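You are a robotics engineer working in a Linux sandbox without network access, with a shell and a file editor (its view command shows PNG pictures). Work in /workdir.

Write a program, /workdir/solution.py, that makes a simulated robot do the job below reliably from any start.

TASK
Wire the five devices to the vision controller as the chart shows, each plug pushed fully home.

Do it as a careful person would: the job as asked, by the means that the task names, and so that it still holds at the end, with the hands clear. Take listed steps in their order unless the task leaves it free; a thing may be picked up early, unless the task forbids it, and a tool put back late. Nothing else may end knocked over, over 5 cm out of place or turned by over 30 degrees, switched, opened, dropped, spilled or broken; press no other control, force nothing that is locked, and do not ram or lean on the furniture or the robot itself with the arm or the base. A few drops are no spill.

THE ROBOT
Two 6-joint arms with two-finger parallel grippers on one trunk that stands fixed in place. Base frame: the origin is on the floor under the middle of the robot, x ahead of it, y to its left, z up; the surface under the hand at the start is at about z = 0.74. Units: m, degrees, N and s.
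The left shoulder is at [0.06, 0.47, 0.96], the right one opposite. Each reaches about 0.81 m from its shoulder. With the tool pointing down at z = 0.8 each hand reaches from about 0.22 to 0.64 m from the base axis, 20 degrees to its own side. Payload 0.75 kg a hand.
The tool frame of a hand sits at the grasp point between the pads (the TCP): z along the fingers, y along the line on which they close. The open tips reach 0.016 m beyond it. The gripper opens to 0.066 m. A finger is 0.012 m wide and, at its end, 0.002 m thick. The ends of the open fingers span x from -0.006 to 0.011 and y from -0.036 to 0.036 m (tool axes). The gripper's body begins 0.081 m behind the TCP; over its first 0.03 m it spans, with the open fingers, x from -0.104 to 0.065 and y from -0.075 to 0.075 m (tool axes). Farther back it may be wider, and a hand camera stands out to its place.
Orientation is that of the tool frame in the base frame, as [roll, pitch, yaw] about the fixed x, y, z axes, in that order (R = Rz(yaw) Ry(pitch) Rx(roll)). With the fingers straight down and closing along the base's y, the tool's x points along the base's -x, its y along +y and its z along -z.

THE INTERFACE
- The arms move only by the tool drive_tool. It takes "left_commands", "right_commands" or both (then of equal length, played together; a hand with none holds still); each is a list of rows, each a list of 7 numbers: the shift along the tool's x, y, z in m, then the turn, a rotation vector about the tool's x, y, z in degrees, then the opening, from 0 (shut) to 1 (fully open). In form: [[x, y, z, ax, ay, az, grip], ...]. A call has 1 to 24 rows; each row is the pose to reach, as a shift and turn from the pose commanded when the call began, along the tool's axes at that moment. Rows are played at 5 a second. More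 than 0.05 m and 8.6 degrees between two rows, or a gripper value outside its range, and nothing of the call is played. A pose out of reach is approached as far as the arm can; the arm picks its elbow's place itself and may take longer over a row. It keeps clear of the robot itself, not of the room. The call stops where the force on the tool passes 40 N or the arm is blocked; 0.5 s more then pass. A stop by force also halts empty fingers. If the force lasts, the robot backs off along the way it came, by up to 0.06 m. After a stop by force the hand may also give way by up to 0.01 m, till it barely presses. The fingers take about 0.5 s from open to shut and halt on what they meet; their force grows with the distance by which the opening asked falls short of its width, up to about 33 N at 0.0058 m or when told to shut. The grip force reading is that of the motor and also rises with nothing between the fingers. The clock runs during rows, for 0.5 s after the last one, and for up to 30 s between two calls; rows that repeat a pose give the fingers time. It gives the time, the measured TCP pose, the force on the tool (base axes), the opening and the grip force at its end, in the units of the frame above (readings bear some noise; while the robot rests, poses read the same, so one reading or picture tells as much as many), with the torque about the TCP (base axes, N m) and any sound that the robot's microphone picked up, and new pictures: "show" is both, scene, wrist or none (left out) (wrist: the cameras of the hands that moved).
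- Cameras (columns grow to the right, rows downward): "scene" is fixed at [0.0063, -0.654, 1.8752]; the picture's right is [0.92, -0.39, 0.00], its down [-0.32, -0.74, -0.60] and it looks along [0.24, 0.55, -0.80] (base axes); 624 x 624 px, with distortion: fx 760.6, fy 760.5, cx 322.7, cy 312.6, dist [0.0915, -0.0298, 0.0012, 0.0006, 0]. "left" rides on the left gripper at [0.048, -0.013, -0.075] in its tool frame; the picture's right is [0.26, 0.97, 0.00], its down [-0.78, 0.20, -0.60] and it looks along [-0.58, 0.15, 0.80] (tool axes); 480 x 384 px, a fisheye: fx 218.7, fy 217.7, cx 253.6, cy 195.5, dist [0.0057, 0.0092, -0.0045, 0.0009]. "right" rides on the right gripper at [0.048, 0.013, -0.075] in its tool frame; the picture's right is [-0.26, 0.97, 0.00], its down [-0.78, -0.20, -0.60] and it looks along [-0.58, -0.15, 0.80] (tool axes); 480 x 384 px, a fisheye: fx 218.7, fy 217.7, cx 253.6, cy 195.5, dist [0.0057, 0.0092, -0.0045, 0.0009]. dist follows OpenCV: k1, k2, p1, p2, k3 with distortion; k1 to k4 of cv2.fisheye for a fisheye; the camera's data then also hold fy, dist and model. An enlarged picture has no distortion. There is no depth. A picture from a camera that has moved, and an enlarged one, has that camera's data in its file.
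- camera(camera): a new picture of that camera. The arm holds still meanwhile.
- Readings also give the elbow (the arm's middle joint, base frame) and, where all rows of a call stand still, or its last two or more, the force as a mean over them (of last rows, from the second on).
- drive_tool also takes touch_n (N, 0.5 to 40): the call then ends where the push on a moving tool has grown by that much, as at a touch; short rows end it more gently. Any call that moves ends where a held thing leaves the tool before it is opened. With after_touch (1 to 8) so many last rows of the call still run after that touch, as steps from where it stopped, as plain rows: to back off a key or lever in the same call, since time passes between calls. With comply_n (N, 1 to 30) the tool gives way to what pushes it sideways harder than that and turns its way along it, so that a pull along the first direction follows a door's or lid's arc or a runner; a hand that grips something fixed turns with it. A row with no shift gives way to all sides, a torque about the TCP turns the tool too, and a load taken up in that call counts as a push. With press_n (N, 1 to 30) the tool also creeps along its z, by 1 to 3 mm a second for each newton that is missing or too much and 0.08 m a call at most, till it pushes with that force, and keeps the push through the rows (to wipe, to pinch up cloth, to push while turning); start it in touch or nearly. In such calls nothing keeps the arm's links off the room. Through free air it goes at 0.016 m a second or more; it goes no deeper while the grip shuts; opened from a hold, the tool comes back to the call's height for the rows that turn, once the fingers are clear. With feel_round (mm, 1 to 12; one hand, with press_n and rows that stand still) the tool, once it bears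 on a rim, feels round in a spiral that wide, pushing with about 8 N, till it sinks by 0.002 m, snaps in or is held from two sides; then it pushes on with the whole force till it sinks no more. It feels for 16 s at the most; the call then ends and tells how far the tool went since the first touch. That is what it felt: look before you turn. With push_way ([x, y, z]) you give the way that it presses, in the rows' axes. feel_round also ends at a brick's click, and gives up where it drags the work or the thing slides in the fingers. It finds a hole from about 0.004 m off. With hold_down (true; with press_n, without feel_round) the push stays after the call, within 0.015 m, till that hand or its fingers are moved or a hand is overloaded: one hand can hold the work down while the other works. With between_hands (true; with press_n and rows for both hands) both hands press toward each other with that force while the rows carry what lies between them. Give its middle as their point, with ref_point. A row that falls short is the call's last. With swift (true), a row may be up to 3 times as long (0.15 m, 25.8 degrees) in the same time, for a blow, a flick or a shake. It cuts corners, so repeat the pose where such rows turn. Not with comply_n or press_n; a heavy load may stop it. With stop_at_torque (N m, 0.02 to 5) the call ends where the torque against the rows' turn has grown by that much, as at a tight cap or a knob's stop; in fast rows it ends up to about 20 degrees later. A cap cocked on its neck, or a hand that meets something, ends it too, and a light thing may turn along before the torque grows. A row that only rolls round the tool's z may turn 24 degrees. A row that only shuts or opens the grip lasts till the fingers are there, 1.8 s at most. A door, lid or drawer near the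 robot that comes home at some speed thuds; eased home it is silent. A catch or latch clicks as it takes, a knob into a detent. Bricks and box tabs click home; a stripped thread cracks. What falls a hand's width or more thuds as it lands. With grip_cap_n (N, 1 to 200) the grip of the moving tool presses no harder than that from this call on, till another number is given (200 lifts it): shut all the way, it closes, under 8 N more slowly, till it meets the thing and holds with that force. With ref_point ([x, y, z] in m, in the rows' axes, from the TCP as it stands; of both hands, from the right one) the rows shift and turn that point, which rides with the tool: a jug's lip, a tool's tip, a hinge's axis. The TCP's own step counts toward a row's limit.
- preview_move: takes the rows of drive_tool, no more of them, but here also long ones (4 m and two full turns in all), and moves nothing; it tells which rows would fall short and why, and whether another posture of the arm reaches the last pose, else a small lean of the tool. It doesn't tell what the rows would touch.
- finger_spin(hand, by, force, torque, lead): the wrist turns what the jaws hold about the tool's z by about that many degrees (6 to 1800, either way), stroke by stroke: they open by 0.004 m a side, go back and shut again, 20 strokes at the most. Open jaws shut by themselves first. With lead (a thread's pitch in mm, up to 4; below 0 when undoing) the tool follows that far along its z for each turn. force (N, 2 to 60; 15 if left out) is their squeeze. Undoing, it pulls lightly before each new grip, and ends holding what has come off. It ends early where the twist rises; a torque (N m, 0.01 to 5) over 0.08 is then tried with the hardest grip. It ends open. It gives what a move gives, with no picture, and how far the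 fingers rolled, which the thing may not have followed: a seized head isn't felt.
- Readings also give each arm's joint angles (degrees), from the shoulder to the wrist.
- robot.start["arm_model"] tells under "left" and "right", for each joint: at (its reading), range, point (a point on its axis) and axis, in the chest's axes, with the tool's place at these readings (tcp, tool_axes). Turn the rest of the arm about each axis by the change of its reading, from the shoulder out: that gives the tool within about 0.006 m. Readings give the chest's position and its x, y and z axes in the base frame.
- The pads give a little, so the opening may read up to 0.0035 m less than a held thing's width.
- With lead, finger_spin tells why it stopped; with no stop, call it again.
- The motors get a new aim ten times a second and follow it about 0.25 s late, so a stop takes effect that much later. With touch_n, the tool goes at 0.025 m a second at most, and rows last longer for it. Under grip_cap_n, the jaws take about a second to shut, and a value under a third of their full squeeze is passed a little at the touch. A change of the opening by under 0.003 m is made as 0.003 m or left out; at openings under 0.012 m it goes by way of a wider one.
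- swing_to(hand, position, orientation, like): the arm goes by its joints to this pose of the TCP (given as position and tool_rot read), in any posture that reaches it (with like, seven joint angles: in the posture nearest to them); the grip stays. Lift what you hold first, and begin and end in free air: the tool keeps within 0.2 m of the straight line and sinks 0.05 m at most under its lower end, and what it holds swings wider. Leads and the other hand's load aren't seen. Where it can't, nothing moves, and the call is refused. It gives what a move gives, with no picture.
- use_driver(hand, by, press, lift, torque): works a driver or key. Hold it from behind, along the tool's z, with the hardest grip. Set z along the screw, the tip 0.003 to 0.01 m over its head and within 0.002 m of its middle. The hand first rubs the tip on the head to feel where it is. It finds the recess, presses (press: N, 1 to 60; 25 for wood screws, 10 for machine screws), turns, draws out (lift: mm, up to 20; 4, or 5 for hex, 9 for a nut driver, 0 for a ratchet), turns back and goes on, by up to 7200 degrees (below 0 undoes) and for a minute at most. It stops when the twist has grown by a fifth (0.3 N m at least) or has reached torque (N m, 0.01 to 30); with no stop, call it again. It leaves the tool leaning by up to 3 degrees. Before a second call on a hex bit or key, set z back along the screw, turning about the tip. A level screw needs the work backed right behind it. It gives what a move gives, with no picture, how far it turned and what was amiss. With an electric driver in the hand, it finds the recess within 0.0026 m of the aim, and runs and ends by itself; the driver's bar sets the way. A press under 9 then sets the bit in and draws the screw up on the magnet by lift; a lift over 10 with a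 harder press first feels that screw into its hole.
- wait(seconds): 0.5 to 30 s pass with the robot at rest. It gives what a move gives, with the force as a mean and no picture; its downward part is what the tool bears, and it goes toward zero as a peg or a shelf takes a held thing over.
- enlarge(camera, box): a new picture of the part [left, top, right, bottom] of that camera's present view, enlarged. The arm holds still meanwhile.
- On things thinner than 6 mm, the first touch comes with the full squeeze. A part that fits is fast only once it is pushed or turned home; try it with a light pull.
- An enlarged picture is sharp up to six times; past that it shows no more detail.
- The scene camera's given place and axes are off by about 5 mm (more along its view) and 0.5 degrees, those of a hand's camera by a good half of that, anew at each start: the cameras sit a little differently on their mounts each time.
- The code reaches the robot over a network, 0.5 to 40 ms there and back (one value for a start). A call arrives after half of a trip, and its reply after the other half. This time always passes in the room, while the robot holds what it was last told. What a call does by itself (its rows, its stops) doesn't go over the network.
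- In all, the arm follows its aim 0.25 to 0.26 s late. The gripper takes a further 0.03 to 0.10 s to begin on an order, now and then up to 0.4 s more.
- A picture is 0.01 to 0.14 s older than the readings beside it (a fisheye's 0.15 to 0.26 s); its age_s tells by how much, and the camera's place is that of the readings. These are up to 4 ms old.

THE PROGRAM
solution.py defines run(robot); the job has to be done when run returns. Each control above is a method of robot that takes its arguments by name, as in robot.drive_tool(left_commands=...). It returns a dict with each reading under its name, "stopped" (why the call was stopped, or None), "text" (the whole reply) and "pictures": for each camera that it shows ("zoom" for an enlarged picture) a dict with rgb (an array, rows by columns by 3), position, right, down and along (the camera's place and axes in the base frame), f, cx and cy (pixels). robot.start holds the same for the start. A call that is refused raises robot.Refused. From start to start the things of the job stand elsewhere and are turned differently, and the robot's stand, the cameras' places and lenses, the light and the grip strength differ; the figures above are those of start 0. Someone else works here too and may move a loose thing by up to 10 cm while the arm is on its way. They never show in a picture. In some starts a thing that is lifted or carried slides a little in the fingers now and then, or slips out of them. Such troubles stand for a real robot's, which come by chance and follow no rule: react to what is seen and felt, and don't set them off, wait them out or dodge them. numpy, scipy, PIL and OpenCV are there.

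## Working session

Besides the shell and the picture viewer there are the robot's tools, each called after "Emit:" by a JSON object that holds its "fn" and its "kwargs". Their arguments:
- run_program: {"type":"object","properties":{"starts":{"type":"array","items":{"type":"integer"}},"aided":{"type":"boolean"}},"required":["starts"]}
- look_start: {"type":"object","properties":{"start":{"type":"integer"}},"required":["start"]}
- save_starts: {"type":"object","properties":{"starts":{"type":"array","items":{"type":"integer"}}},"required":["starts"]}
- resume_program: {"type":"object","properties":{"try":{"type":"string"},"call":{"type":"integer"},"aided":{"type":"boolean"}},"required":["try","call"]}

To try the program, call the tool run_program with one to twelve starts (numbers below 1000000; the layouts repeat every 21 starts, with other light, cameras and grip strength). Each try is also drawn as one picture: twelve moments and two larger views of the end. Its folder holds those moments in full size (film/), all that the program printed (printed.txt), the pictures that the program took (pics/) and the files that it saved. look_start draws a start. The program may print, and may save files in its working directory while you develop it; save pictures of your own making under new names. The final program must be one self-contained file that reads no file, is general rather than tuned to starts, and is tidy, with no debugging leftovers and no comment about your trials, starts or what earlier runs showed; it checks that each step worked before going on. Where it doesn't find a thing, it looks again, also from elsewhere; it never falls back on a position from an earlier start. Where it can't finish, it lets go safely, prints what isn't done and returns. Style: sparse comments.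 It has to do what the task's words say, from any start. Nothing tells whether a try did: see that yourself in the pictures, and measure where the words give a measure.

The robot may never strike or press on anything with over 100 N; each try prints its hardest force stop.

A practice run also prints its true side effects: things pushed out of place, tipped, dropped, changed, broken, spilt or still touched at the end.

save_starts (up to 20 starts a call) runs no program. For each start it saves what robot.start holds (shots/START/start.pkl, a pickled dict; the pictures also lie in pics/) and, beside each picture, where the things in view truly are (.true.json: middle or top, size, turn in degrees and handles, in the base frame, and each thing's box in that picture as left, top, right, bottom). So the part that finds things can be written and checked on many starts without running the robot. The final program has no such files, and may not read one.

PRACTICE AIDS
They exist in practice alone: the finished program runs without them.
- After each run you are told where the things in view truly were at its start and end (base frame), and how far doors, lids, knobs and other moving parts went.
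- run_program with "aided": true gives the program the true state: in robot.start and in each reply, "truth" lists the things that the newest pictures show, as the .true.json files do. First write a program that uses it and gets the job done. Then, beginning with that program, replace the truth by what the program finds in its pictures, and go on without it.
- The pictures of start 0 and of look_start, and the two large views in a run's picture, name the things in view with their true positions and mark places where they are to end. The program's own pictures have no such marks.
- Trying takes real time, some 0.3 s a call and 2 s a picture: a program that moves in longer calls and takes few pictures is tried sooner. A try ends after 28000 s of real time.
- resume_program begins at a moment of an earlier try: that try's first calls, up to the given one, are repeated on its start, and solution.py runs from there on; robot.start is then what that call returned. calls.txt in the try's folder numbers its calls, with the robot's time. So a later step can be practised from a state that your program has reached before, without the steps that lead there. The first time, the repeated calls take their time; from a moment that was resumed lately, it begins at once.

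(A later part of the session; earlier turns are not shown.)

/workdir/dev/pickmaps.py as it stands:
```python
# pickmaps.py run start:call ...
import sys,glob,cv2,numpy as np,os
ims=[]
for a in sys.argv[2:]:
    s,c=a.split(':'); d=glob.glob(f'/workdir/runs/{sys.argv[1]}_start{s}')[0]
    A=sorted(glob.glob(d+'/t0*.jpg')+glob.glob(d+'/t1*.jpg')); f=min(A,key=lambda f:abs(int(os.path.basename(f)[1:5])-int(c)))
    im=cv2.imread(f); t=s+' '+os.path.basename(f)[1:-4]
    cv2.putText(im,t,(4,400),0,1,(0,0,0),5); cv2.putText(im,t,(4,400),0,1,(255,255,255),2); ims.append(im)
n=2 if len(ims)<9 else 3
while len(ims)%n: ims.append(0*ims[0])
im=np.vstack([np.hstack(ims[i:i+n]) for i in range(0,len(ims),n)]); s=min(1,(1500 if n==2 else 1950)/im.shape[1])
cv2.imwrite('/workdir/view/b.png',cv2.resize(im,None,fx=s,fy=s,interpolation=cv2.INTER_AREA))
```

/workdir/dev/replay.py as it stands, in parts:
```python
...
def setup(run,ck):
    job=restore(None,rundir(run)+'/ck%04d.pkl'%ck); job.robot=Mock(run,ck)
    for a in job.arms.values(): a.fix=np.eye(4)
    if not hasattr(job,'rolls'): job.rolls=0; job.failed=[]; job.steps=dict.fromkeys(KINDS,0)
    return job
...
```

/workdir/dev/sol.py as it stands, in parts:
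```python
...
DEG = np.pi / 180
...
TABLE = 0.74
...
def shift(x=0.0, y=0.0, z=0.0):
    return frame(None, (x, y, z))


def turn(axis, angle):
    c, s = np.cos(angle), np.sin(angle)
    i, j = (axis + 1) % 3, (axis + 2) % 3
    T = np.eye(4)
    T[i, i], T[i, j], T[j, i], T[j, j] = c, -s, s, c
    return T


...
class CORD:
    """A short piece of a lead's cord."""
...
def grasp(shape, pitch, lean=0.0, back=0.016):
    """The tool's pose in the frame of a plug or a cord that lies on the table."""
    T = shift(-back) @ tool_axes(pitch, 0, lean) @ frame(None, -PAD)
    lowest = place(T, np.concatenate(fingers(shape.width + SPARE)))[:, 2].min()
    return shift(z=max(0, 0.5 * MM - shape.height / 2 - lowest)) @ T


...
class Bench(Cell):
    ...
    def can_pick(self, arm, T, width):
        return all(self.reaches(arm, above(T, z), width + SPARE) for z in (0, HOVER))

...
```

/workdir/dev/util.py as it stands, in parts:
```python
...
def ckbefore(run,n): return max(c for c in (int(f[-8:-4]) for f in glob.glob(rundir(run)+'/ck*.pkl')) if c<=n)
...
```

View /workdir/view/b.png

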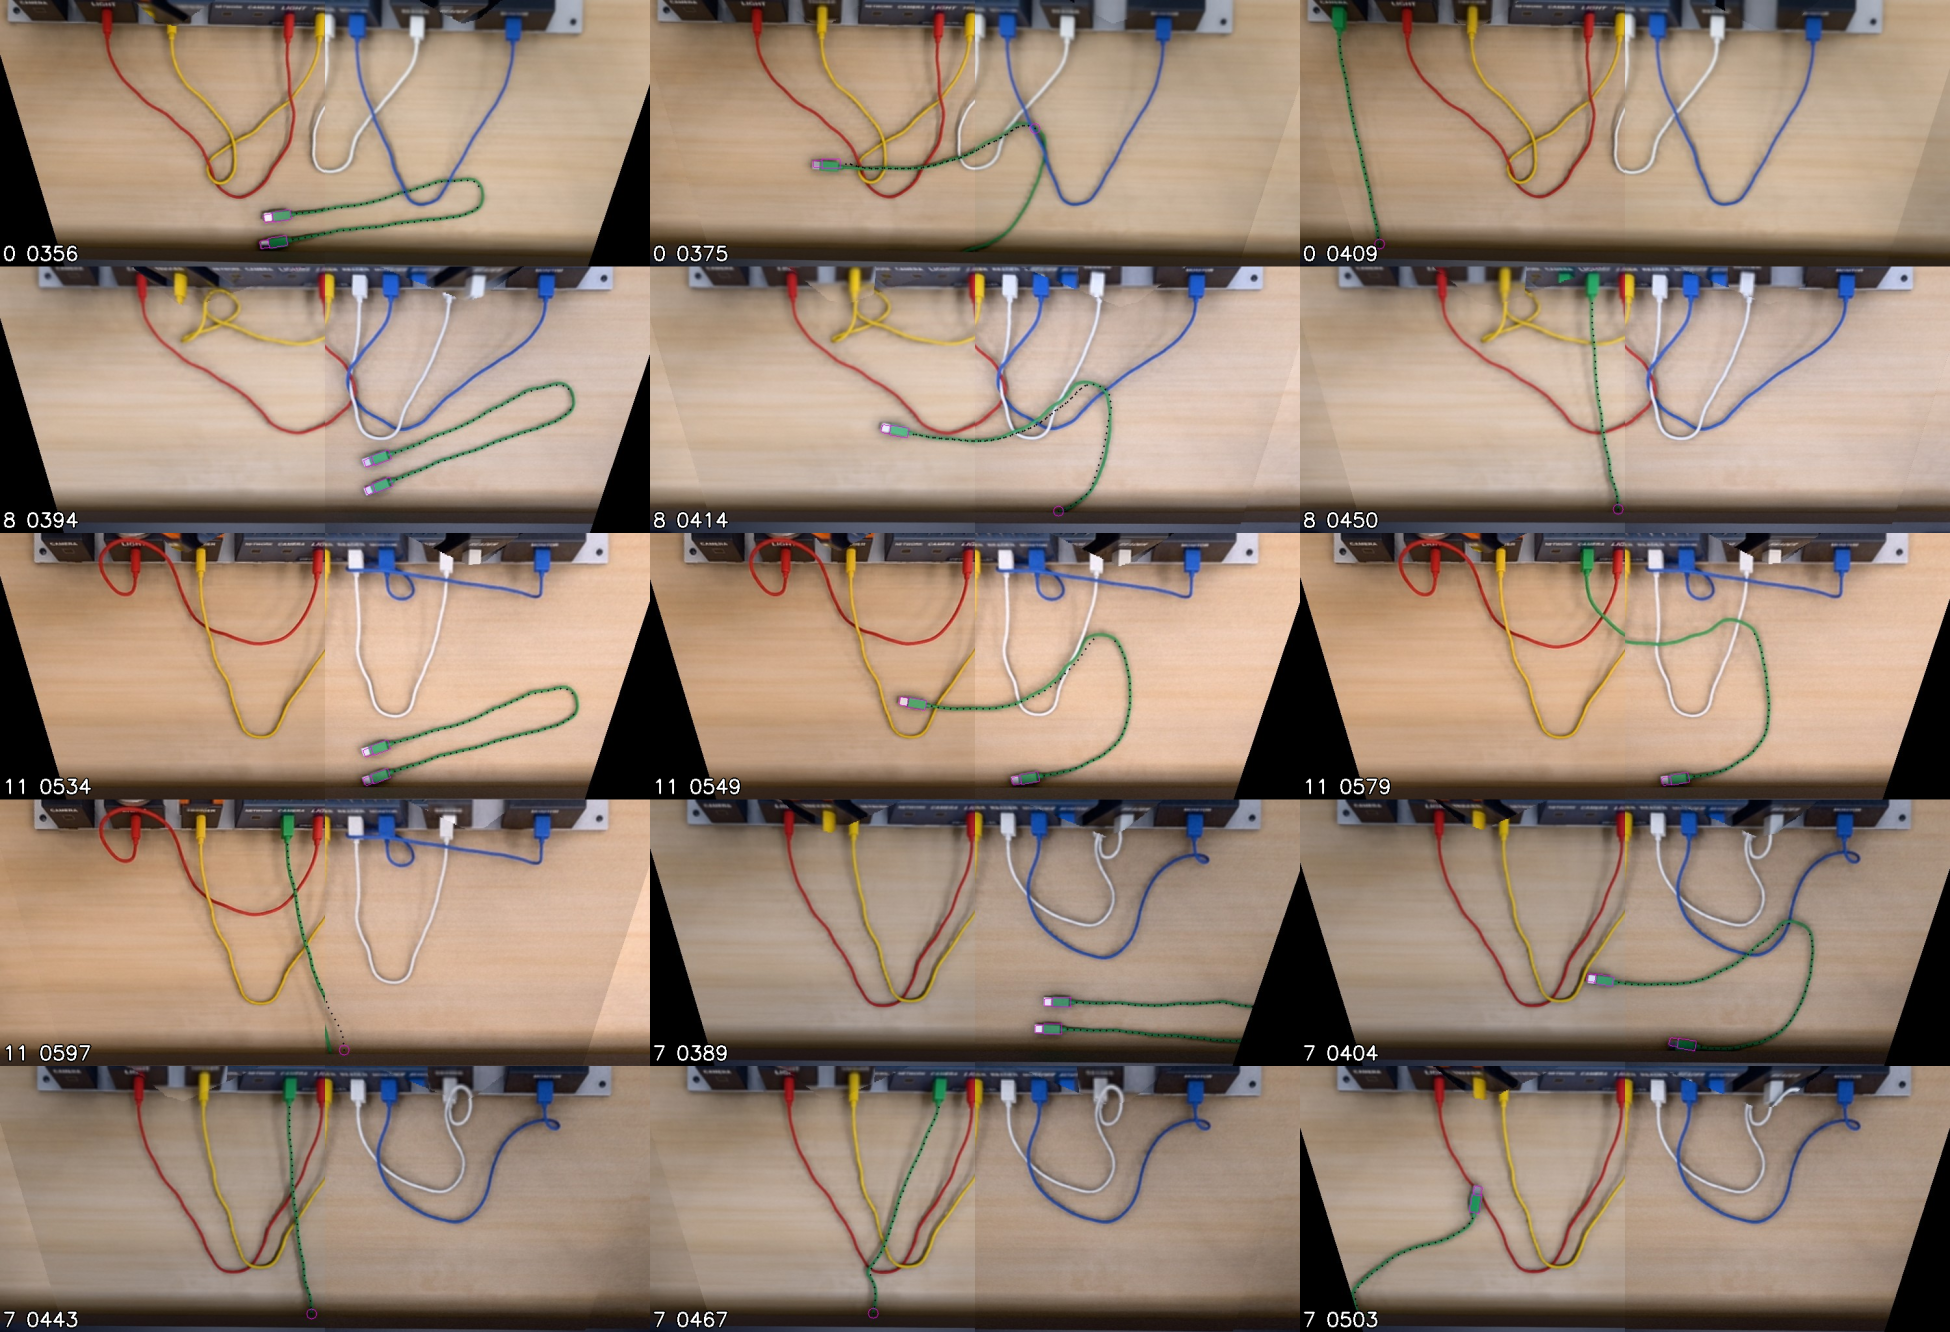

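```bash
cd /workdir && awk '$1>=362 && $1<=445' runs/018_start10/log.txt | cut -c1-170 | grep -v -E "hindrance|option|CHECK" | head -90
```

```text
362 ends green 0.85 0.69 (True, '[263.9 79.6 150.0]', 60) (True, '[293.0 83.3 130.0]', 60)
362 errands (0.066, 0.0) (0.375, 1.8) 7.4p 6.9p
362 PLUG green left 0.375 [263.9 79.6 150.0] (0.016, 0.004) [20.0 0.0 0.0]
365 lying [0.84, 0.74] 0.842 [262.4 80.2 745.6 0.0 -0.5 146.0]
367 lying [0.82, 0.66] 0.823 [261.6 80.4 745.3 0.0 -0.6 145.8]
368 down [0.2 -0.7 4.6] [-5.2 8.7 9.6]
369 grip 14
373 face 5 [2.5 -2.2 0.6]
373 held 0.911 [-1.3 -0.2 -0.4 -2.4 0.7 -0.4]
374 near [-15.4 -1.0 0.1 -0.1 0.3 0.2] F [-4.8 0.6 3.0] w 14
375 face 5 [0.6 0.6 0.1]
375 held 0.918 [0.0 -0.1 -0.0 -0.7 -0.2 -0.2]
376 at [-5.1 -2.1 0.5 0.1 0.1 -0.4] F [-4.8 0.6 0.9] w 14
377 face 4 [0.1 -0.3 0.5]
377 held 0.909 [0.1 -0.0 -0.1 -0.2 -0.2 -0.1]
378 at [-3.2 0.2 -0.1 -0.2 -0.1 0.2] F [-5.9 -0.7 0.7] w 14
379 touch [0.8 -0.3 0.4 -0.1 -0.0 0.3] F [-5.6 0.1 0.9] w 14
380 touch [3.2 -0.3 0.2 -0.0 -0.1 0.2] F [-5.5 0.5 0.3] w 14
381 push 6 [6.9 0.1 0.1 0.2 -0.0 0.1] [-11.1 0.5 1.8]
382 push 10 [8.5 0.0 -0.3 0.1 0.3 0.2] [-16.6 -0.7 2.2]
383 push 13 [8.8 -0.2 -0.4 0.1 0.7 0.4] [-22.6 -0.8 4.7]
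384 push 16 [9.3 -0.3 -0.4 0.2 0.7 0.5] [-22.6 -1.5 4.1]
385 push 19 [9.5 -0.3 -0.4 0.2 0.8 0.4] [-30.2 1.2 3.3]
386 push 22 [10.3 -0.6 -0.2 0.1 0.7 0.4] [-29.5 -0.3 3.0]
387 push 22 [11.5 0.1 0.5 0.0 0.5 1.2] [-26.9 -0.7 0.2]
388 push 22 [14.3 -0.6 1.2 0.0 0.2 -0.9] [-24.3 -0.6 -0.1]
389 push 25 [15.7 -0.1 2.0 -0.2 -0.1 -0.3] [-24.9 -1.3 -3.1]
390 push 25 [16.2 0.6 2.3 -0.1 -0.1 1.5] [-23.4 -0.3 -3.8]
391 STOP left stopped in row 2 (left hand): the held thing left the tool; the commanded pose is now the measured one []
391 push 25 [23.2 0.4 5.5 0.0 -1.2 -1.7] [-3.5 0.4 5.8]
392 relax [23.0 0.1 5.4] [-6.7 -1.8 1.5]
393 face 0 [0.0 0.0 0.0]
393 missed [23.1 0.2 5.7 0.0 -1.2 -2.2] F [-6.7 -1.8 1.5] w 0
396 near [-13.3 1.0 -0.0 0.3 -0.0 -0.1] F [-5.1 1.8 1.9] w 0
397 face 0 [0.0 -0.0 0.0]
403 ends green 0.82 0.77 (True, '[536.8 388.3 10.0]', 60) (True, '[290.0 83.0 -130.0]', 60)
403 errands (0.066, 0.0) (0.375, 0.0) 0.5p 4.5p 1.7p
403 PLUG green left 0.375 [290.0 83.0 -130.0] (0.016, 0) [20.0 0.0 0.0]
405 lying [0.96, 0.89] 0.956 [289.8 82.1 743.7 3.0 0.5 -128.9]
407 lying [0.86, 0.72] 0.856 [289.1 82.4 744.3 0.4 0.5 -129.3]
408 down [0.4 -0.1 0.7] [1.4 0.5 2.7]
409 grip 14
411 STOP left stopped in row 24 (left hand): the force on the tool passed its limit at 40 N (the readings are from after the stop); the commanded pose is now the measured
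412 face 0 [0.0 0.0 -0.0]
412 held 0.776 [0.3 0.3 -0.3 -0.8 1.0 0.1]
414 near [-16.1 -26.5 3.9 -1.4 -0.6 -1.5] F [-3.1 -8.8 1.7] w 14
415 face 0 [0.0 0.0 0.0]
415 held 0.709 [0.7 0.2 -0.3 0.5 -1.9 0.2]
416 at [-6.9 -26.2 3.0 -1.2 -0.9 -1.5] F [-4.5 -8.1 1.1] w 14
417 face 0 [0.0 0.0 -0.0]
417 held 0.732 [0.2 0.1 -0.0 -0.1 -0.5 -0.1]
418 at [-6.0 -25.7 1.1 -1.1 -0.5 -1.8] F [-5.5 -7.7 0.5] w 14
419 at [-6.4 -25.4 0.7 -1.2 -0.4 -1.4] F [-5.2 -7.3 0.8] w 14
420 at [-6.0 -25.6 1.8 -0.9 -0.5 -1.4] F [-5.3 -7.6 1.1] w 14
421 at [-6.1 -25.0 2.6 -1.1 -0.8 -1.4] F [-4.2 -6.7 1.5] w 14
422 touch [-3.9 -25.2 0.7 -1.1 -0.4 -1.3] F [-5.3 -7.8 0.0] w 14
423 touch [-0.1 -25.5 2.1 -1.2 -0.5 -1.2] F [-7.6 -8.1 1.2] w 14
424 touch [0.0 -25.4 1.9 -1.2 -0.3 -1.2] F [-11.9 -7.6 0.9] w 14
425 face 0 [0.0 0.0 0.0]
425 held 0.725 [-1.5 -0.2 0.5 0.3 7.3 0.5]
425 missed [-0.4 -25.4 2.3 -1.2 -0.3 -1.2] F [-11.9 -7.6 0.9] w 14
427 near [-16.7 -24.9 3.1 -1.0 -0.5 -1.5] F [-5.1 -7.9 0.9] w 14
428 face 2 [1.8 -1.9 1.5]
428 held 0.766 [-0.0 0.0 -0.1 -0.1 0.8 0.3]
429 at [-6.1 -25.9 2.8 -1.2 -0.8 -1.6] F [-3.7 -8.4 1.1] w 14
430 face 0 [0.0 0.0 0.0]
430 held 0.726 [-0.3 -0.0 0.1 0.4 2.0 0.2]
431 at [-6.6 -26.6 2.7 -1.2 -0.9 -1.8] F [-3.9 -7.1 0.8] w 14
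432 at [-5.9 -26.2 1.8 -1.1 -0.6 -1.3] F [-3.8 -8.4 1.3] w 14
433 at [-5.3 -26.2 2.4 -1.2 -0.5 -1.5] F [-4.3 -7.9 0.9] w 14
434 at [-6.1 -26.6 2.2 -1.2 -0.9 -1.7] F [-4.5 -8.6 0.8] w 14
435 touch [-2.6 -26.5 2.0 -1.1 -0.8 -1.8] F [-4.7 -8.0 0.4] w 14
436 touch [0.9 -26.6 2.4 -1.3 -0.7 -1.6] F [-6.2 -8.8 0.8] w 14
437 touch [1.0 -26.8 1.2 -1.1 -0.3 -1.3] F [-8.0 -9.3 3.8] w 14
438 face 0 [-0.0 -0.0 0.0]
438 held 0.74 [-0.2 -0.0 0.2 -0.3 -0.5 0.1]
438 missed [0.9 -26.3 1.3 -1.2 -0.3 -1.3] F [-8.0 -9.3 3.8] w 14
440 STOP left stopped in row 2 (left hand): the force on the tool passed its limit at 40 N (the readings are from after the stop); the commanded pose is now the measured 
440 near [-21.7 -35.5 7.7 -1.6 -1.3 -2.6] F [0.0 -3.8 1.1] w 14
441 face 0 [-0.0 0.0 0.0]
441 held 0.415 [5.5 0.5 5.4 -0.3 -9.5 0.3]
442 at [-9.0 -25.2 0.3 -0.5 -0.4 -1.8] F [-4.6 -9.7 0.7] w 14
443 face 2 [0.5 -0.8 0.3]
443 held 0.843 [3.0 0.2 -0.2 0.1 6.6 2.5]
444 at [-5.4 -26.1 1.0 -0.7 -0.7 -2.2] F [-3.9 -11.9 1.0] w 14
445 at [-5.8 -26.0 1.0 -0.7 -0.6 -2.0] F [-3.2 -11.1 1.0] w 14
```

```bash
cd /workdir && cat src/30_plugs.py | head -90; cat dev/vv.py
```

```text
# ---------------------------------------------------------------- plugs in pictures
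# Plug frame: origin at the middle of the body's front, x along the nose, y across its width.

class Kind:
    def __init__(self, colour, device, width, height, length, nose, boot, round_body=False):
        self.colour, self.device, self.round = colour, device, round_body
        self.width, self.height, self.length = width * MM, height * MM, length * MM
        self.nose, self.boot = np.array(nose) * MM, np.array(boot) * MM
        self.tip, self.reach = self.nose[0], abs(DEVICES[device] - PORTS[device]) + 0.37
        self.middle = np.array([-self.length / 2, 0, 0])
        self.build()

    def build(self):
        L, r = self.length, self.width / 2
        if self.round:
            self.body = rings((0, r - 0.6 * MM), (-0.6 * MM, r), (-L + 0.9 * MM, r), (-L, r - 0.9 * MM))
            n, s = self.nose[0], self.nose[1] / 2
            self.pin = rings((0, s), (n - 2 * MM, s), (n, s - 1.0 * MM))
        else:
            self.body = rounded_box(np.array([L, self.width, self.height]) / 2, 1.3 * MM) + self.middle
            n, half = self.nose[0], self.nose[1:] / 2
            self.pin = np.array([[x, a * (half[0] - c), b * (half[1] - c)] for x, c in ((0, 0), (n - 2 * MM, 0), (n, 1.2 * MM))
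                                 for a in (-1, 1) for b in (-1, 1)])
        end, r = -L - self.boot[0], self.boot[1] / 2
        self.sleeve = rings((-L, r), (end + 1.2 * MM, r), (end, r - 1.2 * MM))
        self.stub = rings((end, 2.3 * MM), (end - 12 * MM, 2.3 * MM))


def rings(*sections):
    a = np.arange(32) * np.pi / 16
    return np.concatenate([np.c_[np.full(32, x), r * np.cos(a), r * np.sin(a)] for x, r in sections])


def rounded_box(half, radius):
    signs = np.array([[a, b, c] for a in (-1, 1) for b in (-1, 1) for c in (-1, 1)])
    ways = unit(np.array([[a, b, c] for a in range(3) for b in range(3) for c in range(3) if max(a, b, c) == 2], float))
    return (signs[:, None] * (half - radius + radius * ways)).reshape(-1, 3)


KINDS = {k.colour: k for k in (
    Kind('green', 'CAMERA', 15, 14, 28, (13, 11.7, 8), (8, 7.5)),
    Kind('red', 'LIGHT', 13, 13, 30, (10, 5.5, 5.5), (8, 7.5), True),
    Kind('yellow', 'TRIGGER', 13, 13, 30, (14, 3.5, 3.5), (8, 7.5), True),
    Kind('white', 'READER', 18, 12, 28, (9, 12, 4.5), (8, 7.5)),
    Kind('blue', 'MONITOR', 21, 12, 28, (9, 14, 4.5), (8, 7.5)),
)}


class CORD:
    """A short piece of a lead's cord."""
    width = height = 4.6 * MM
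    round = True
    body = rings((-0.004, width / 2), (0.004, width / 2))[::4]


def ramp(x, low, high):
    return np.clip((x - low) / (high - low), 0, 1)


def likeness(rgb, colour, wood):
    """How much each pixel looks like that colour, 0 to 1; wood is the table's colour in the same camera."""
    r, g, b = np.moveaxis(rgb.astype(np.float32), -1, 0)
    top = np.maximum(r, np.maximum(g, b))
    scale = top + 0.5 * wood[1]
    if colour == 'dark':
        return ramp(top / wood[0], 0.5, 0.3)
    if colour == 'white':
        warmth = (wood[0] - wood[2]) / (wood[0] + 0.5 * wood[1])
        return (ramp((r - b) / scale, 0.72 * warmth, 0.45 * warmth) * ramp((top - np.minimum(r, g)) / scale, 0.2, 0.14)
                * ramp(top / wood[1], 0.35, 0.55))
    if colour == 'red':
        return ramp((r - g - np.maximum(g - b, 0)) / scale, 0.1, 0.24)
    if colour == 'yellow':
        return ramp((g - b - np.abs(r - g)) / scale, 0.1, 0.22)
    if colour == 'green':
        return ramp((g - np.maximum(r, b)) / scale, 0.02, 0.12)
    if colour == 'pale blue':
        return (ramp((b * 0.7 * wood[0] / wood[2] - r) / scale, 0.05, 0.16) * ramp((b - g) / scale, -0.03, 0.01)
                * ramp(top / wood[1], 0.35, 0.5))
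    return ramp((b - r) / scale, 0.22, 0.34) * ramp((b - g) / scale, 0.03, 0.1)


def hull(pic, T, solid):
    X = place(T, solid)
    order = cv2.convexHull((X[:, :2] / np.maximum(X[:, 2:], 1e-3) * 1000).astype(np.float32), returnPoints=False)[:, 0]
    return solid[order], pic.project(X[order])


# vv.py run ncols start:pattern ...   (montage over several starts)
import sys,glob,cv2,numpy as np,os
n=int(sys.argv[2]); ims=[]
for a in sys.argv[3:]:
    s,p=a.split(':'); F=[]
    for d in sorted(glob.glob(f'/workdir/runs/{sys.argv[1]}_start{s}')):
        if '-' in p and p[0].isdigit():
            a,b=map(int,p.split('-')); F+=[f for f in sorted(glob.glob(d+'/d*.jpg')) if a<=int(os.path.basename(f)[1:5])<=b]
        else: F+=sorted(glob.glob(d+'/d%04d_*.jpg'%int(p) if p.isdigit() else d+'/d*_'+p+'*.jpg'))
    for f in F:
        im=cv2.imread(f); im=np.pad(im,((0,max(0,480-im.shape[0])),(0,max(0,480-im.shape[1])),(0,0))); im=cv2.resize(im,(480,480)); t=f.split('start')[1].split('/')[0]+':'+os.path.basename(f)[1:-4]
        cv2.putText(im,t,(4,470),0,1.1,(0,0,0),6); cv2.putText(im,t,(4,470),0,1.1,(255,255,255),2); ims.append(im)
print(len(ims)); ims=ims[:42]
while len(ims)%n: ims.append(0*ims[0])
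im=np.vstack([np.hstack(ims[i:i+n]) for i in range(0,len(ims),n)]); s=min(1,min(1900,380*n)/im.shape[1])
cv2.imwrite('/workdir/view/a.png',cv2.resize(im,None,fx=s,fy=s,interpolation=cv2.INTER_AREA))
```

```bash
cd /workdir && python3 dev/pickmaps.py 018 10:362 10:403 10:476 10:529 9:453 9:468 9:517 9:659 && python3 dev/vv.py 018 5 10:367 10:377 10:393 10:412 10:417 9:470-484 9:665-690
```

```text
9
```

View /workdir/view/b.png

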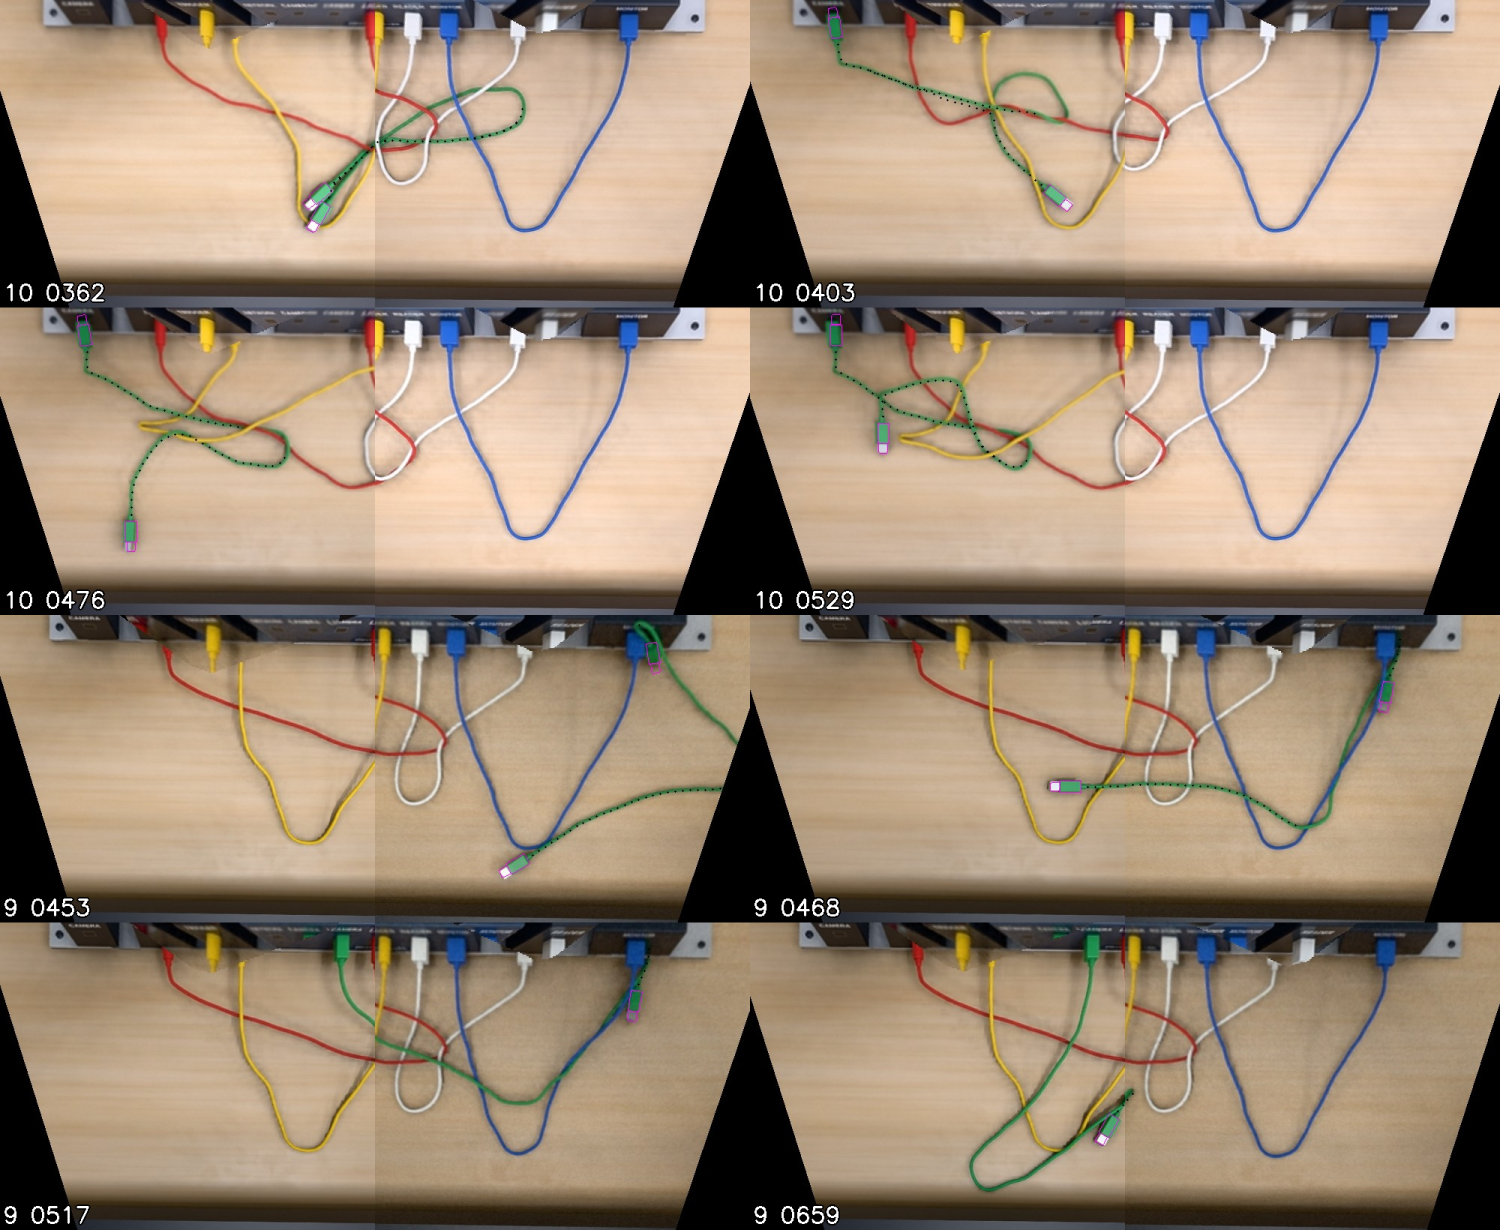

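View /workdir/view/a.png

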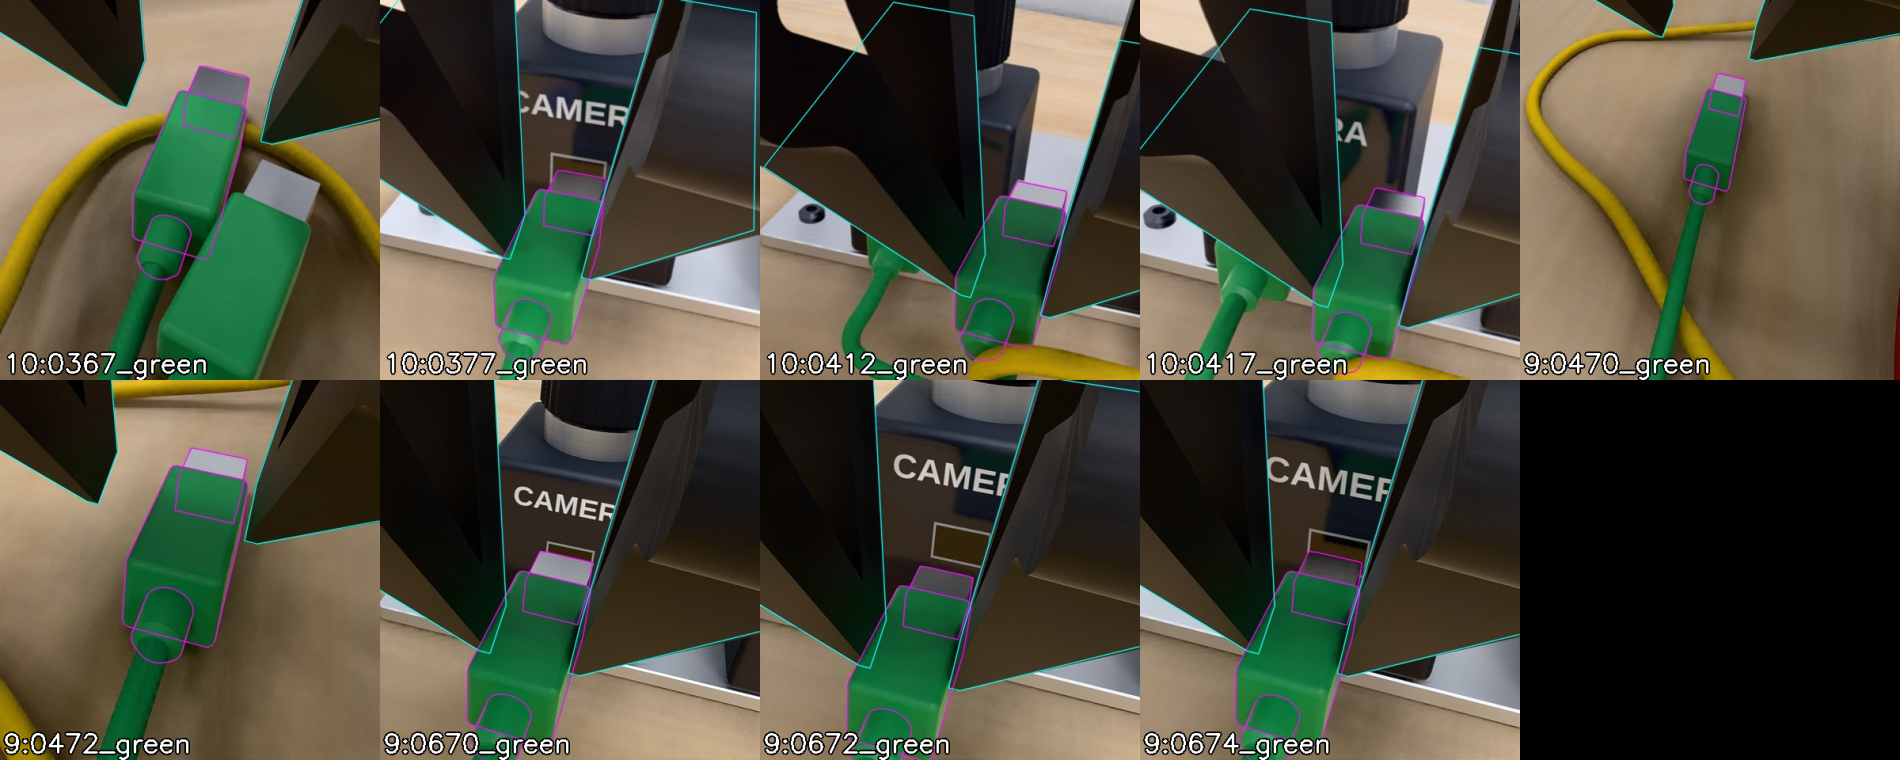

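```bash
cd /workdir && f(){ awk -v a=$2 -v b=$3 '$1>=a && $1<=b' runs/018_start$1/log.txt | cut -c1-200 | grep -v -E "hindrance|option|CHECK"; echo; }; f 9 472 484; f 9 585 610 | head -24; f 9 664 700; f 6 543 554; f 7 200 212; f 8 275 284
```

```text
472 lying [0.94, 0.73] 0.94 [330.6 90.2 743.8 -1.1 3.1 89.4]
473 down [-0.5 0.6 -1.2] [1.3 -2.4 1.9]
474 grip 14.1
476 STOP left stopped in row 4 (left hand): the held thing left the tool; the commanded pose is now the measured one []
477 face 9 [-0.3 -0.1 0.2]

585 ends green 0.80 (True, '[441.2 -343.8 170.0]', 12)
585 errands (0.375, 0.0) 34.4r 32.6r 32.5r
585 MOVE green right 0.375 [441.2 -343.8 170.0] (0.009, 0.004) [0.0 0.0] to [270.0 30.0 150.2]
588 lying [0.84, 0.77] 0.835 [438.5 -345.6 744.2 -0.6 -1.2 166.7]
590 lying [0.93, 0.81] 0.928 [438.7 -345.5 743.6 0.6 1.2 164.2]
591 HEARD pop
591 down [-1.9 -1.1 -1.2] [1.1 0.5 2.1]
592 grip 14.1
596 lay [274.4 27.5 761.5 180.0 1.5 -29.8] 14.1
601 gap 8 0.148 [-8.1 -0.0 -0.1 0.6 -0.2 1.1]
603 gap 8 0.18 [-8.2 -0.0 -0.1 0.1 -0.3 0.5]
605 gap 8 0.137 [-8.7 0.2 -0.1 -0.2 -0.4 -3.7]
607 gap 8 0.0624 [-7.5 -1.3 -0.0 -0.3 0.5 13.3]
609 gap 6 0.963 [-0.5 0.1 0.2 1.8 -0.2 -1.7]

664 lying [0.76, 0.64] 0.757 [274.4 29.2 742.9 -0.8 2.1 149.9]
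665 down [0.8 -0.9 1.6] [-3.1 5.7 2.0]
666 grip 14.1
670 face 4 [1.7 -1.6 -0.6]
670 held 0.93 [-2.8 -0.2 -0.2 -0.3 -1.5 -1.3]
671 near [-16.3 0.2 -0.3 0.1 0.2 -0.2] F [-5.4 1.8 0.9] w 14.1
672 face 5 [0.4 -0.3 -0.1]
672 held 0.937 [-0.2 -0.1 0.1 -0.1 0.4 0.0]
673 at [-5.7 -0.2 -0.5 0.1 0.1 -0.1] F [-5.9 1.6 0.2] w 14.1
674 face 4 [-0.0 -0.3 0.2]
674 held 0.919 [0.1 -0.0 -0.0 -0.0 -0.4 -0.1]
675 at [-2.5 0.5 -0.2 -0.2 -0.0 0.2] F [-5.7 1.4 0.9] w 14.1
676 at [-3.1 -0.4 0.8 -0.2 -0.2 -0.0] F [-5.5 1.4 1.3] w 14.1
677 at [-2.8 -0.0 0.1 -0.0 0.1 0.1] F [-5.6 0.8 -0.4] w 14.1
678 touch [-0.1 -0.1 0.3 -0.0 0.1 0.1] F [-5.7 1.3 1.0] w 14.1
679 touch [3.1 0.6 0.0 -0.0 0.2 -0.0] F [-6.9 0.9 0.3] w 14.1
680 push 6 [5.7 0.5 -0.2 0.4 0.3 0.0] [-13.8 1.2 2.2]
681 push 10 [7.7 0.4 -0.3 0.3 0.4 0.1] [-17.2 0.3 3.0]
682 push 13 [8.4 0.1 -0.5 0.1 0.7 0.3] [-24.4 2.4 3.5]
683 push 16 [8.9 0.1 -0.6 0.2 0.8 0.3] [-27.6 2.1 3.9]
684 push 19 [9.1 0.2 -0.5 0.3 0.8 0.6] [-26.0 0.6 3.4]
685 push 22 [9.4 0.2 -0.6 0.4 1.0 0.5] [-31.6 2.7 0.8]
686 push 22 [9.6 0.6 -0.5 0.5 0.9 1.3] [-30.2 0.7 1.6]
687 push 22 [10.8 -0.4 -0.6 0.4 0.8 -0.5] [-29.4 0.8 4.8]
688 push 25 [11.1 0.1 -0.3 0.3 0.7 0.3] [-31.2 0.9 1.3]
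689 push 25 [11.4 0.6 -0.2 0.5 0.4 1.3] [-32.1 0.0 0.3]
690 push 25 [12.7 -0.2 -0.3 0.0 0.6 -1.1] [-28.8 -1.1 2.5]
691 push 28 [13.2 0.4 0.2 0.3 0.3 -0.0] [-30.9 0.3 -1.1]
692 relax [13.0 0.6 0.2] [-5.1 -0.7 0.0]
693 face 3 [-0.1 -0.3 0.1]
693 held 0.925 [-3.7 -0.0 -0.9 -1.1 2.9 0.7]
693 missed [13.1 0.0 0.6 0.4 0.5 0.1] F [-5.1 -0.7 0.0] w 14.1
695 near [-15.4 0.3 0.3 -0.0 0.2 -0.2] F [-6.0 1.1 1.4] w 14.1
696 face 5 [-0.0 0.4 -0.0]
696 held 0.902 [-3.3 -0.0 -1.7 -0.6 4.3 0.4]
697 at [-6.0 -0.3 -0.1 0.1 -0.0 -0.1] F [-5.0 1.3 1.0] w 14.1
698 face 3 [-0.1 0.4 -0.3]
698 held 0.927 [-0.3 0.0 0.1 0.3 1.0 0.2]
699 touch [0.3 0.7 -0.4 0.3 0.3 0.1] F [-5.7 1.7 1.9] w 14.1
700 touch [3.1 0.5 -0.1 0.2 0.3 0.2] F [-5.0 1.2 -0.7] w 14.1

543 down [0.5 0.9 -0.3] [-0.2 0.0 6.5]
544 grip 13.9
547 face 5 [2.1 -1.9 1.4]
547 held 0.855 [-0.5 0.3 2.4 0.8 -18.7 0.5]
549 lay [327.6 183.4 761.3 -179.1 1.5 -102.1] 13.8

200 lying [0.97] 0.974 [295.9 57.6 744.8 -0.7 -0.4 75.6]
201 down [-0.2 1.0 -0.3] [-6.1 12.7 5.9]
202 grip 11.5
204 HEARD thud
204 STOP left stopped in row 6 (left hand): the held thing left the tool; the commanded pose is now the measured one []
205 face 0 [0.0 0.0 0.0]

275 lying [0.95] 0.949 [350.9 -19.6 743.5 0.8 0.3 -112.1]
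277 lying [0.93] 0.934 [349.8 -19.0 744.0 -0.4 0.4 -111.8]
278 down [2.0 -2.3 7.1] [-5.0 6.3 12.0]
```

```bash
cd /workdir/dev && cat t22.py util.py replay.py | head -120; cat ../runs/018_start8/calls.txt | sed -n 445,452p
```

```text
from replay import *
import sol,re
def stop(*a,**k): raise Stop
for a in sys.argv[2:]:
    s,n=a.split(':'); run=sys.argv[1]+'_start'+s; ck=ckbefore(run,int(n))
    col=[l.split()[2] for l in open(rundir(run)+'/log.txt') if l.startswith('%d CHECKPOINT'%ck)][0]
    job=setup(run,ck); job.pick=stop; t=time.time(); L=[]
    sol.log=lambda *a:L.append(' '.join(map(fmt,a)))
    try: job.step(KINDS[col])
    except Stop: pass
    print(a,'%.0fs'%(time.time()-t),' || '.join(re.sub(r'(-?\d{2,})\.\d+',r'\1',l) for l in L if l.split()[0] in('PLUG','MOVE','NO','errands')))
import sys; sys.path.insert(0,'/workdir/dev')
import pickle,time
from sol import *
np.set_printoptions(precision=2,suppress=True,linewidth=200)
U=np.repeat([1000,1/DEG],3)
def overlay(pic,T,solids,col=(255,0,255),im=None,s=1):
    if im is None: im=cv2.resize(pic.rgb,None,fx=s,fy=s,interpolation=cv2.INTER_CUBIC)
    for S in solids:
        uv=hull(pic,T,S)[1]; cv2.polylines(im,[np.int32(((uv+0.5)*s-0.5)*16)],True,col,1,cv2.LINE_AA,4)
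    return im
def montage(ims,n,path='/workdir/view/a.png',w=None,rot=True):
    h0=max(i.shape[0] for i in ims); w0=max(i.shape[1] for i in ims)
    ims=[np.pad(i[::-1,::-1] if rot else i,((0,h0-i.shape[0]),(0,w0-i.shape[1]),(0,0))) for i in ims]
    while len(ims)%n: ims.append(0*ims[0])
    im=np.vstack([np.hstack(ims[i:i+n]) for i in range(0,len(ims),n)])
    if w: im=cv2.resize(im,None,fx=w/im.shape[1],fy=w/im.shape[1],interpolation=cv2.INTER_AREA)
    cv2.imwrite(path,im[...,::-1])
def rd_pose(r,h): return frame(Rotation.from_euler('xyz',r[h+'_tool_rot'],degrees=True).as_matrix(),r[h+'_position'])
import json,glob
def load(run,n):
    f=glob.glob(f'/workdir/runs/{run}/pics/{n:03d}_*.png')[0]; d=json.load(open(f[:-3]+'json')); d['rgb']=cv2.imread(f)[...,::-1]
    return Picture(d)
def rundir(run): return sorted(glob.glob(f'/workdir/runs/{run}*'))[0]
def calls(run): return {l[0]:l for l in pickle.load(open(rundir(run)+'/log.pkl','rb'))}
def picture(run,call):
    d=rundir(run); F=[f for f in sorted(glob.glob(d+'/pics/*.png'),key=lambda f:int(os.path.basename(f).split('_')[0]))]
    ns=[n for n,l in calls(run).items() for _ in l[4]]; f=F[len(F)-len(ns):][ns.index(call)]
    j=json.load(open(f[:-3]+'json')); j['rgb']=cv2.imread(f)[...,::-1]; return Picture(j)
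def ckbefore(run,n): return max(c for c in (int(f[-8:-4]) for f in glob.glob(rundir(run)+'/ck*.pkl')) if c<=n)
def at_call(run,n,C=None):
    """job, arm and picture as they were at this enlarge call"""
    job=restore(None,rundir(run)+'/ck%04d.pkl'%ckbefore(run,n)); C=C or calls(run)
    pic=picture(run,n); arm=job.arms[C[n][2]['camera']]; arm.fix=np.eye(4); arm.parked=False
    last=max(m for m in C if m<n and 'left_position' in C[m][3]); arm.note(C[last][3]); arm.reading(pic.pose@inv(arm.rated_mount))
    return job,arm,pic
# replay.py run ck : replans one step offline from the recorded pictures
from util import *
import sol
class Stop(Exception): pass
class Mock:
    Refused=Stop
    def __init__(s,run,n): s.run=run; s.n=n; s.c=calls(run)
    def __getattr__(s,name):
        def g(**kw):
            if name=='enlarge':
                while s.c[s.n+1][1]!='enlarge': s.n+=1
            elif s.c[s.n+1][1]!=name: return dict(stopped=None)
            s.n+=1; r=dict(s.c[s.n][3])
            if name=='enlarge':
                d=rundir(s.run); F=sorted(glob.glob(d+'/pics/*.png'),key=lambda f:int(os.path.basename(f).split('_')[0]))
                ns=[n for n,l in s.c.items() for _ in l[4]]; f=F[len(F)-len(ns):][ns.index(s.n)]
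                j=json.load(open(f[:-3]+'json')); j['rgb']=cv2.imread(f)[...,::-1]; r['pictures']={'zoom':j}
            return r
        return g
def setup(run,ck):
    job=restore(None,rundir(run)+'/ck%04d.pkl'%ck); job.robot=Mock(run,ck)
    for a in job.arms.values(): a.fix=np.eye(4)
    if not hasattr(job,'rolls'): job.rolls=0; job.failed=[]; job.steps=dict.fromkeys(KINDS,0)
    return job
if __name__=='__main__':
    job=setup(sys.argv[1],int(sys.argv[2]))
    def stop(*a,**k): raise Stop
    job.pick=stop; t=time.time()
    try: job.step(KINDS[sys.argv[3]])
    except Stop: pass
    print('cpu',time.time()-t)
445 705.8 s enlarge
446 705.9 s enlarge
447 707.3 s drive_tool
448 708.6 s drive_tool
449 708.6 s enlarge
450 708.7 s enlarge
451 711.7 s drive_tool
452 712.9 s drive_tool
```

```bash
cd /workdir/dev && cat > t23.py <<'E'
# how near the wall can boot / cord / plug be reached, per lean
from replay import *
class BOOT: width=0.0075; height=0.014; round=True
for run in ('018_start8','018_start11','018_start0'):
  job=setup(run,ckbefore(run,400)); job.seated={}
  for name,shape,z in(('boot',BOOT,0.007),('cord',CORD,0.0023)):
    for y in(-0.15,-0.05,0.05):
      for h,arm in job.arms.items():
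        if (h=='left')!=(y>0) and y!=-0.05: continue
        out=[]
        for lean in(0,10,20,30,38,44):
            best=None
            for x in np.arange(0.25,0.17,-0.002):
                F=shift(x,y,TABLE+z)@turn(2,105*DEG)
                ok=[p for p in(0,10,20,-10) for s in(1,-1) if job.can_pick(arm,F@grasp(shape,p*DEG,s*lean*DEG,0),shape.width)]
                if ok: best=x
                elif best: break
            out.append('%d:%s'%(lean,'%.0f'%(best*1000) if best else '-'))
        print(run[-2:],name,y,h,*out)
E
python3 t23.py
```

```text
t8 boot -0.15 right 0:- 10:244 20:220 30:208 38:204 44:204
t8 boot -0.05 left 0:- 10:- 20:222 30:206 38:206 44:206
t8 boot -0.05 right 0:- 10:248 20:222 30:210 38:206 44:204
t8 boot 0.05 left 0:- 10:244 20:218 30:204 38:202 44:202
t8 cord -0.15 right 0:- 10:246 20:218 30:206 38:202 44:202
t8 cord -0.05 left 0:- 10:- 20:222 30:204 38:204 44:204
t8 cord -0.05 right 0:- 10:248 20:220 30:208 38:204 44:202
t8 cord 0.05 left 0:- 10:244 20:216 30:202 38:202 44:200
11 boot -0.15 right 0:- 10:242 20:212 30:198 38:194 44:192
11 boot -0.05 left 0:- 10:228 20:214 30:204 38:200 44:196
11 boot -0.05 right 0:- 10:242 20:212 30:198 38:196 44:194
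11 boot 0.05 left 0:- 10:228 20:208 30:200 38:196 44:194
11 cord -0.15 right 0:- 10:242 20:210 30:196 38:194 44:192
11 cord -0.05 left 0:- 10:230 20:212 30:202 38:198 44:194
11 cord -0.05 right 0:- 10:242 20:212 30:198 38:194 44:192
11 cord 0.05 left 0:- 10:230 20:208 30:198 38:194 44:192
t0 boot -0.15 right 0:- 10:248 20:222 30:202 38:194 44:192
t0 boot -0.05 left 0:- 10:224 20:206 30:198 38:198 44:198
t0 boot -0.05 right 0:- 10:250 20:226 30:204 38:196 44:194
t0 boot 0.05 left 0:- 10:224 20:204 30:200 38:198 44:198
t0 cord -0.15 right 0:- 10:248 20:222 30:200 38:192 44:192
t0 cord -0.05 left 0:- 10:226 20:204 30:196 38:196 44:196
t0 cord -0.05 right 0:- 10:250 20:228 30:204 38:194 44:192
t0 cord 0.05 left 0:- 10:226 20:202 30:198 38:196 44:196
```

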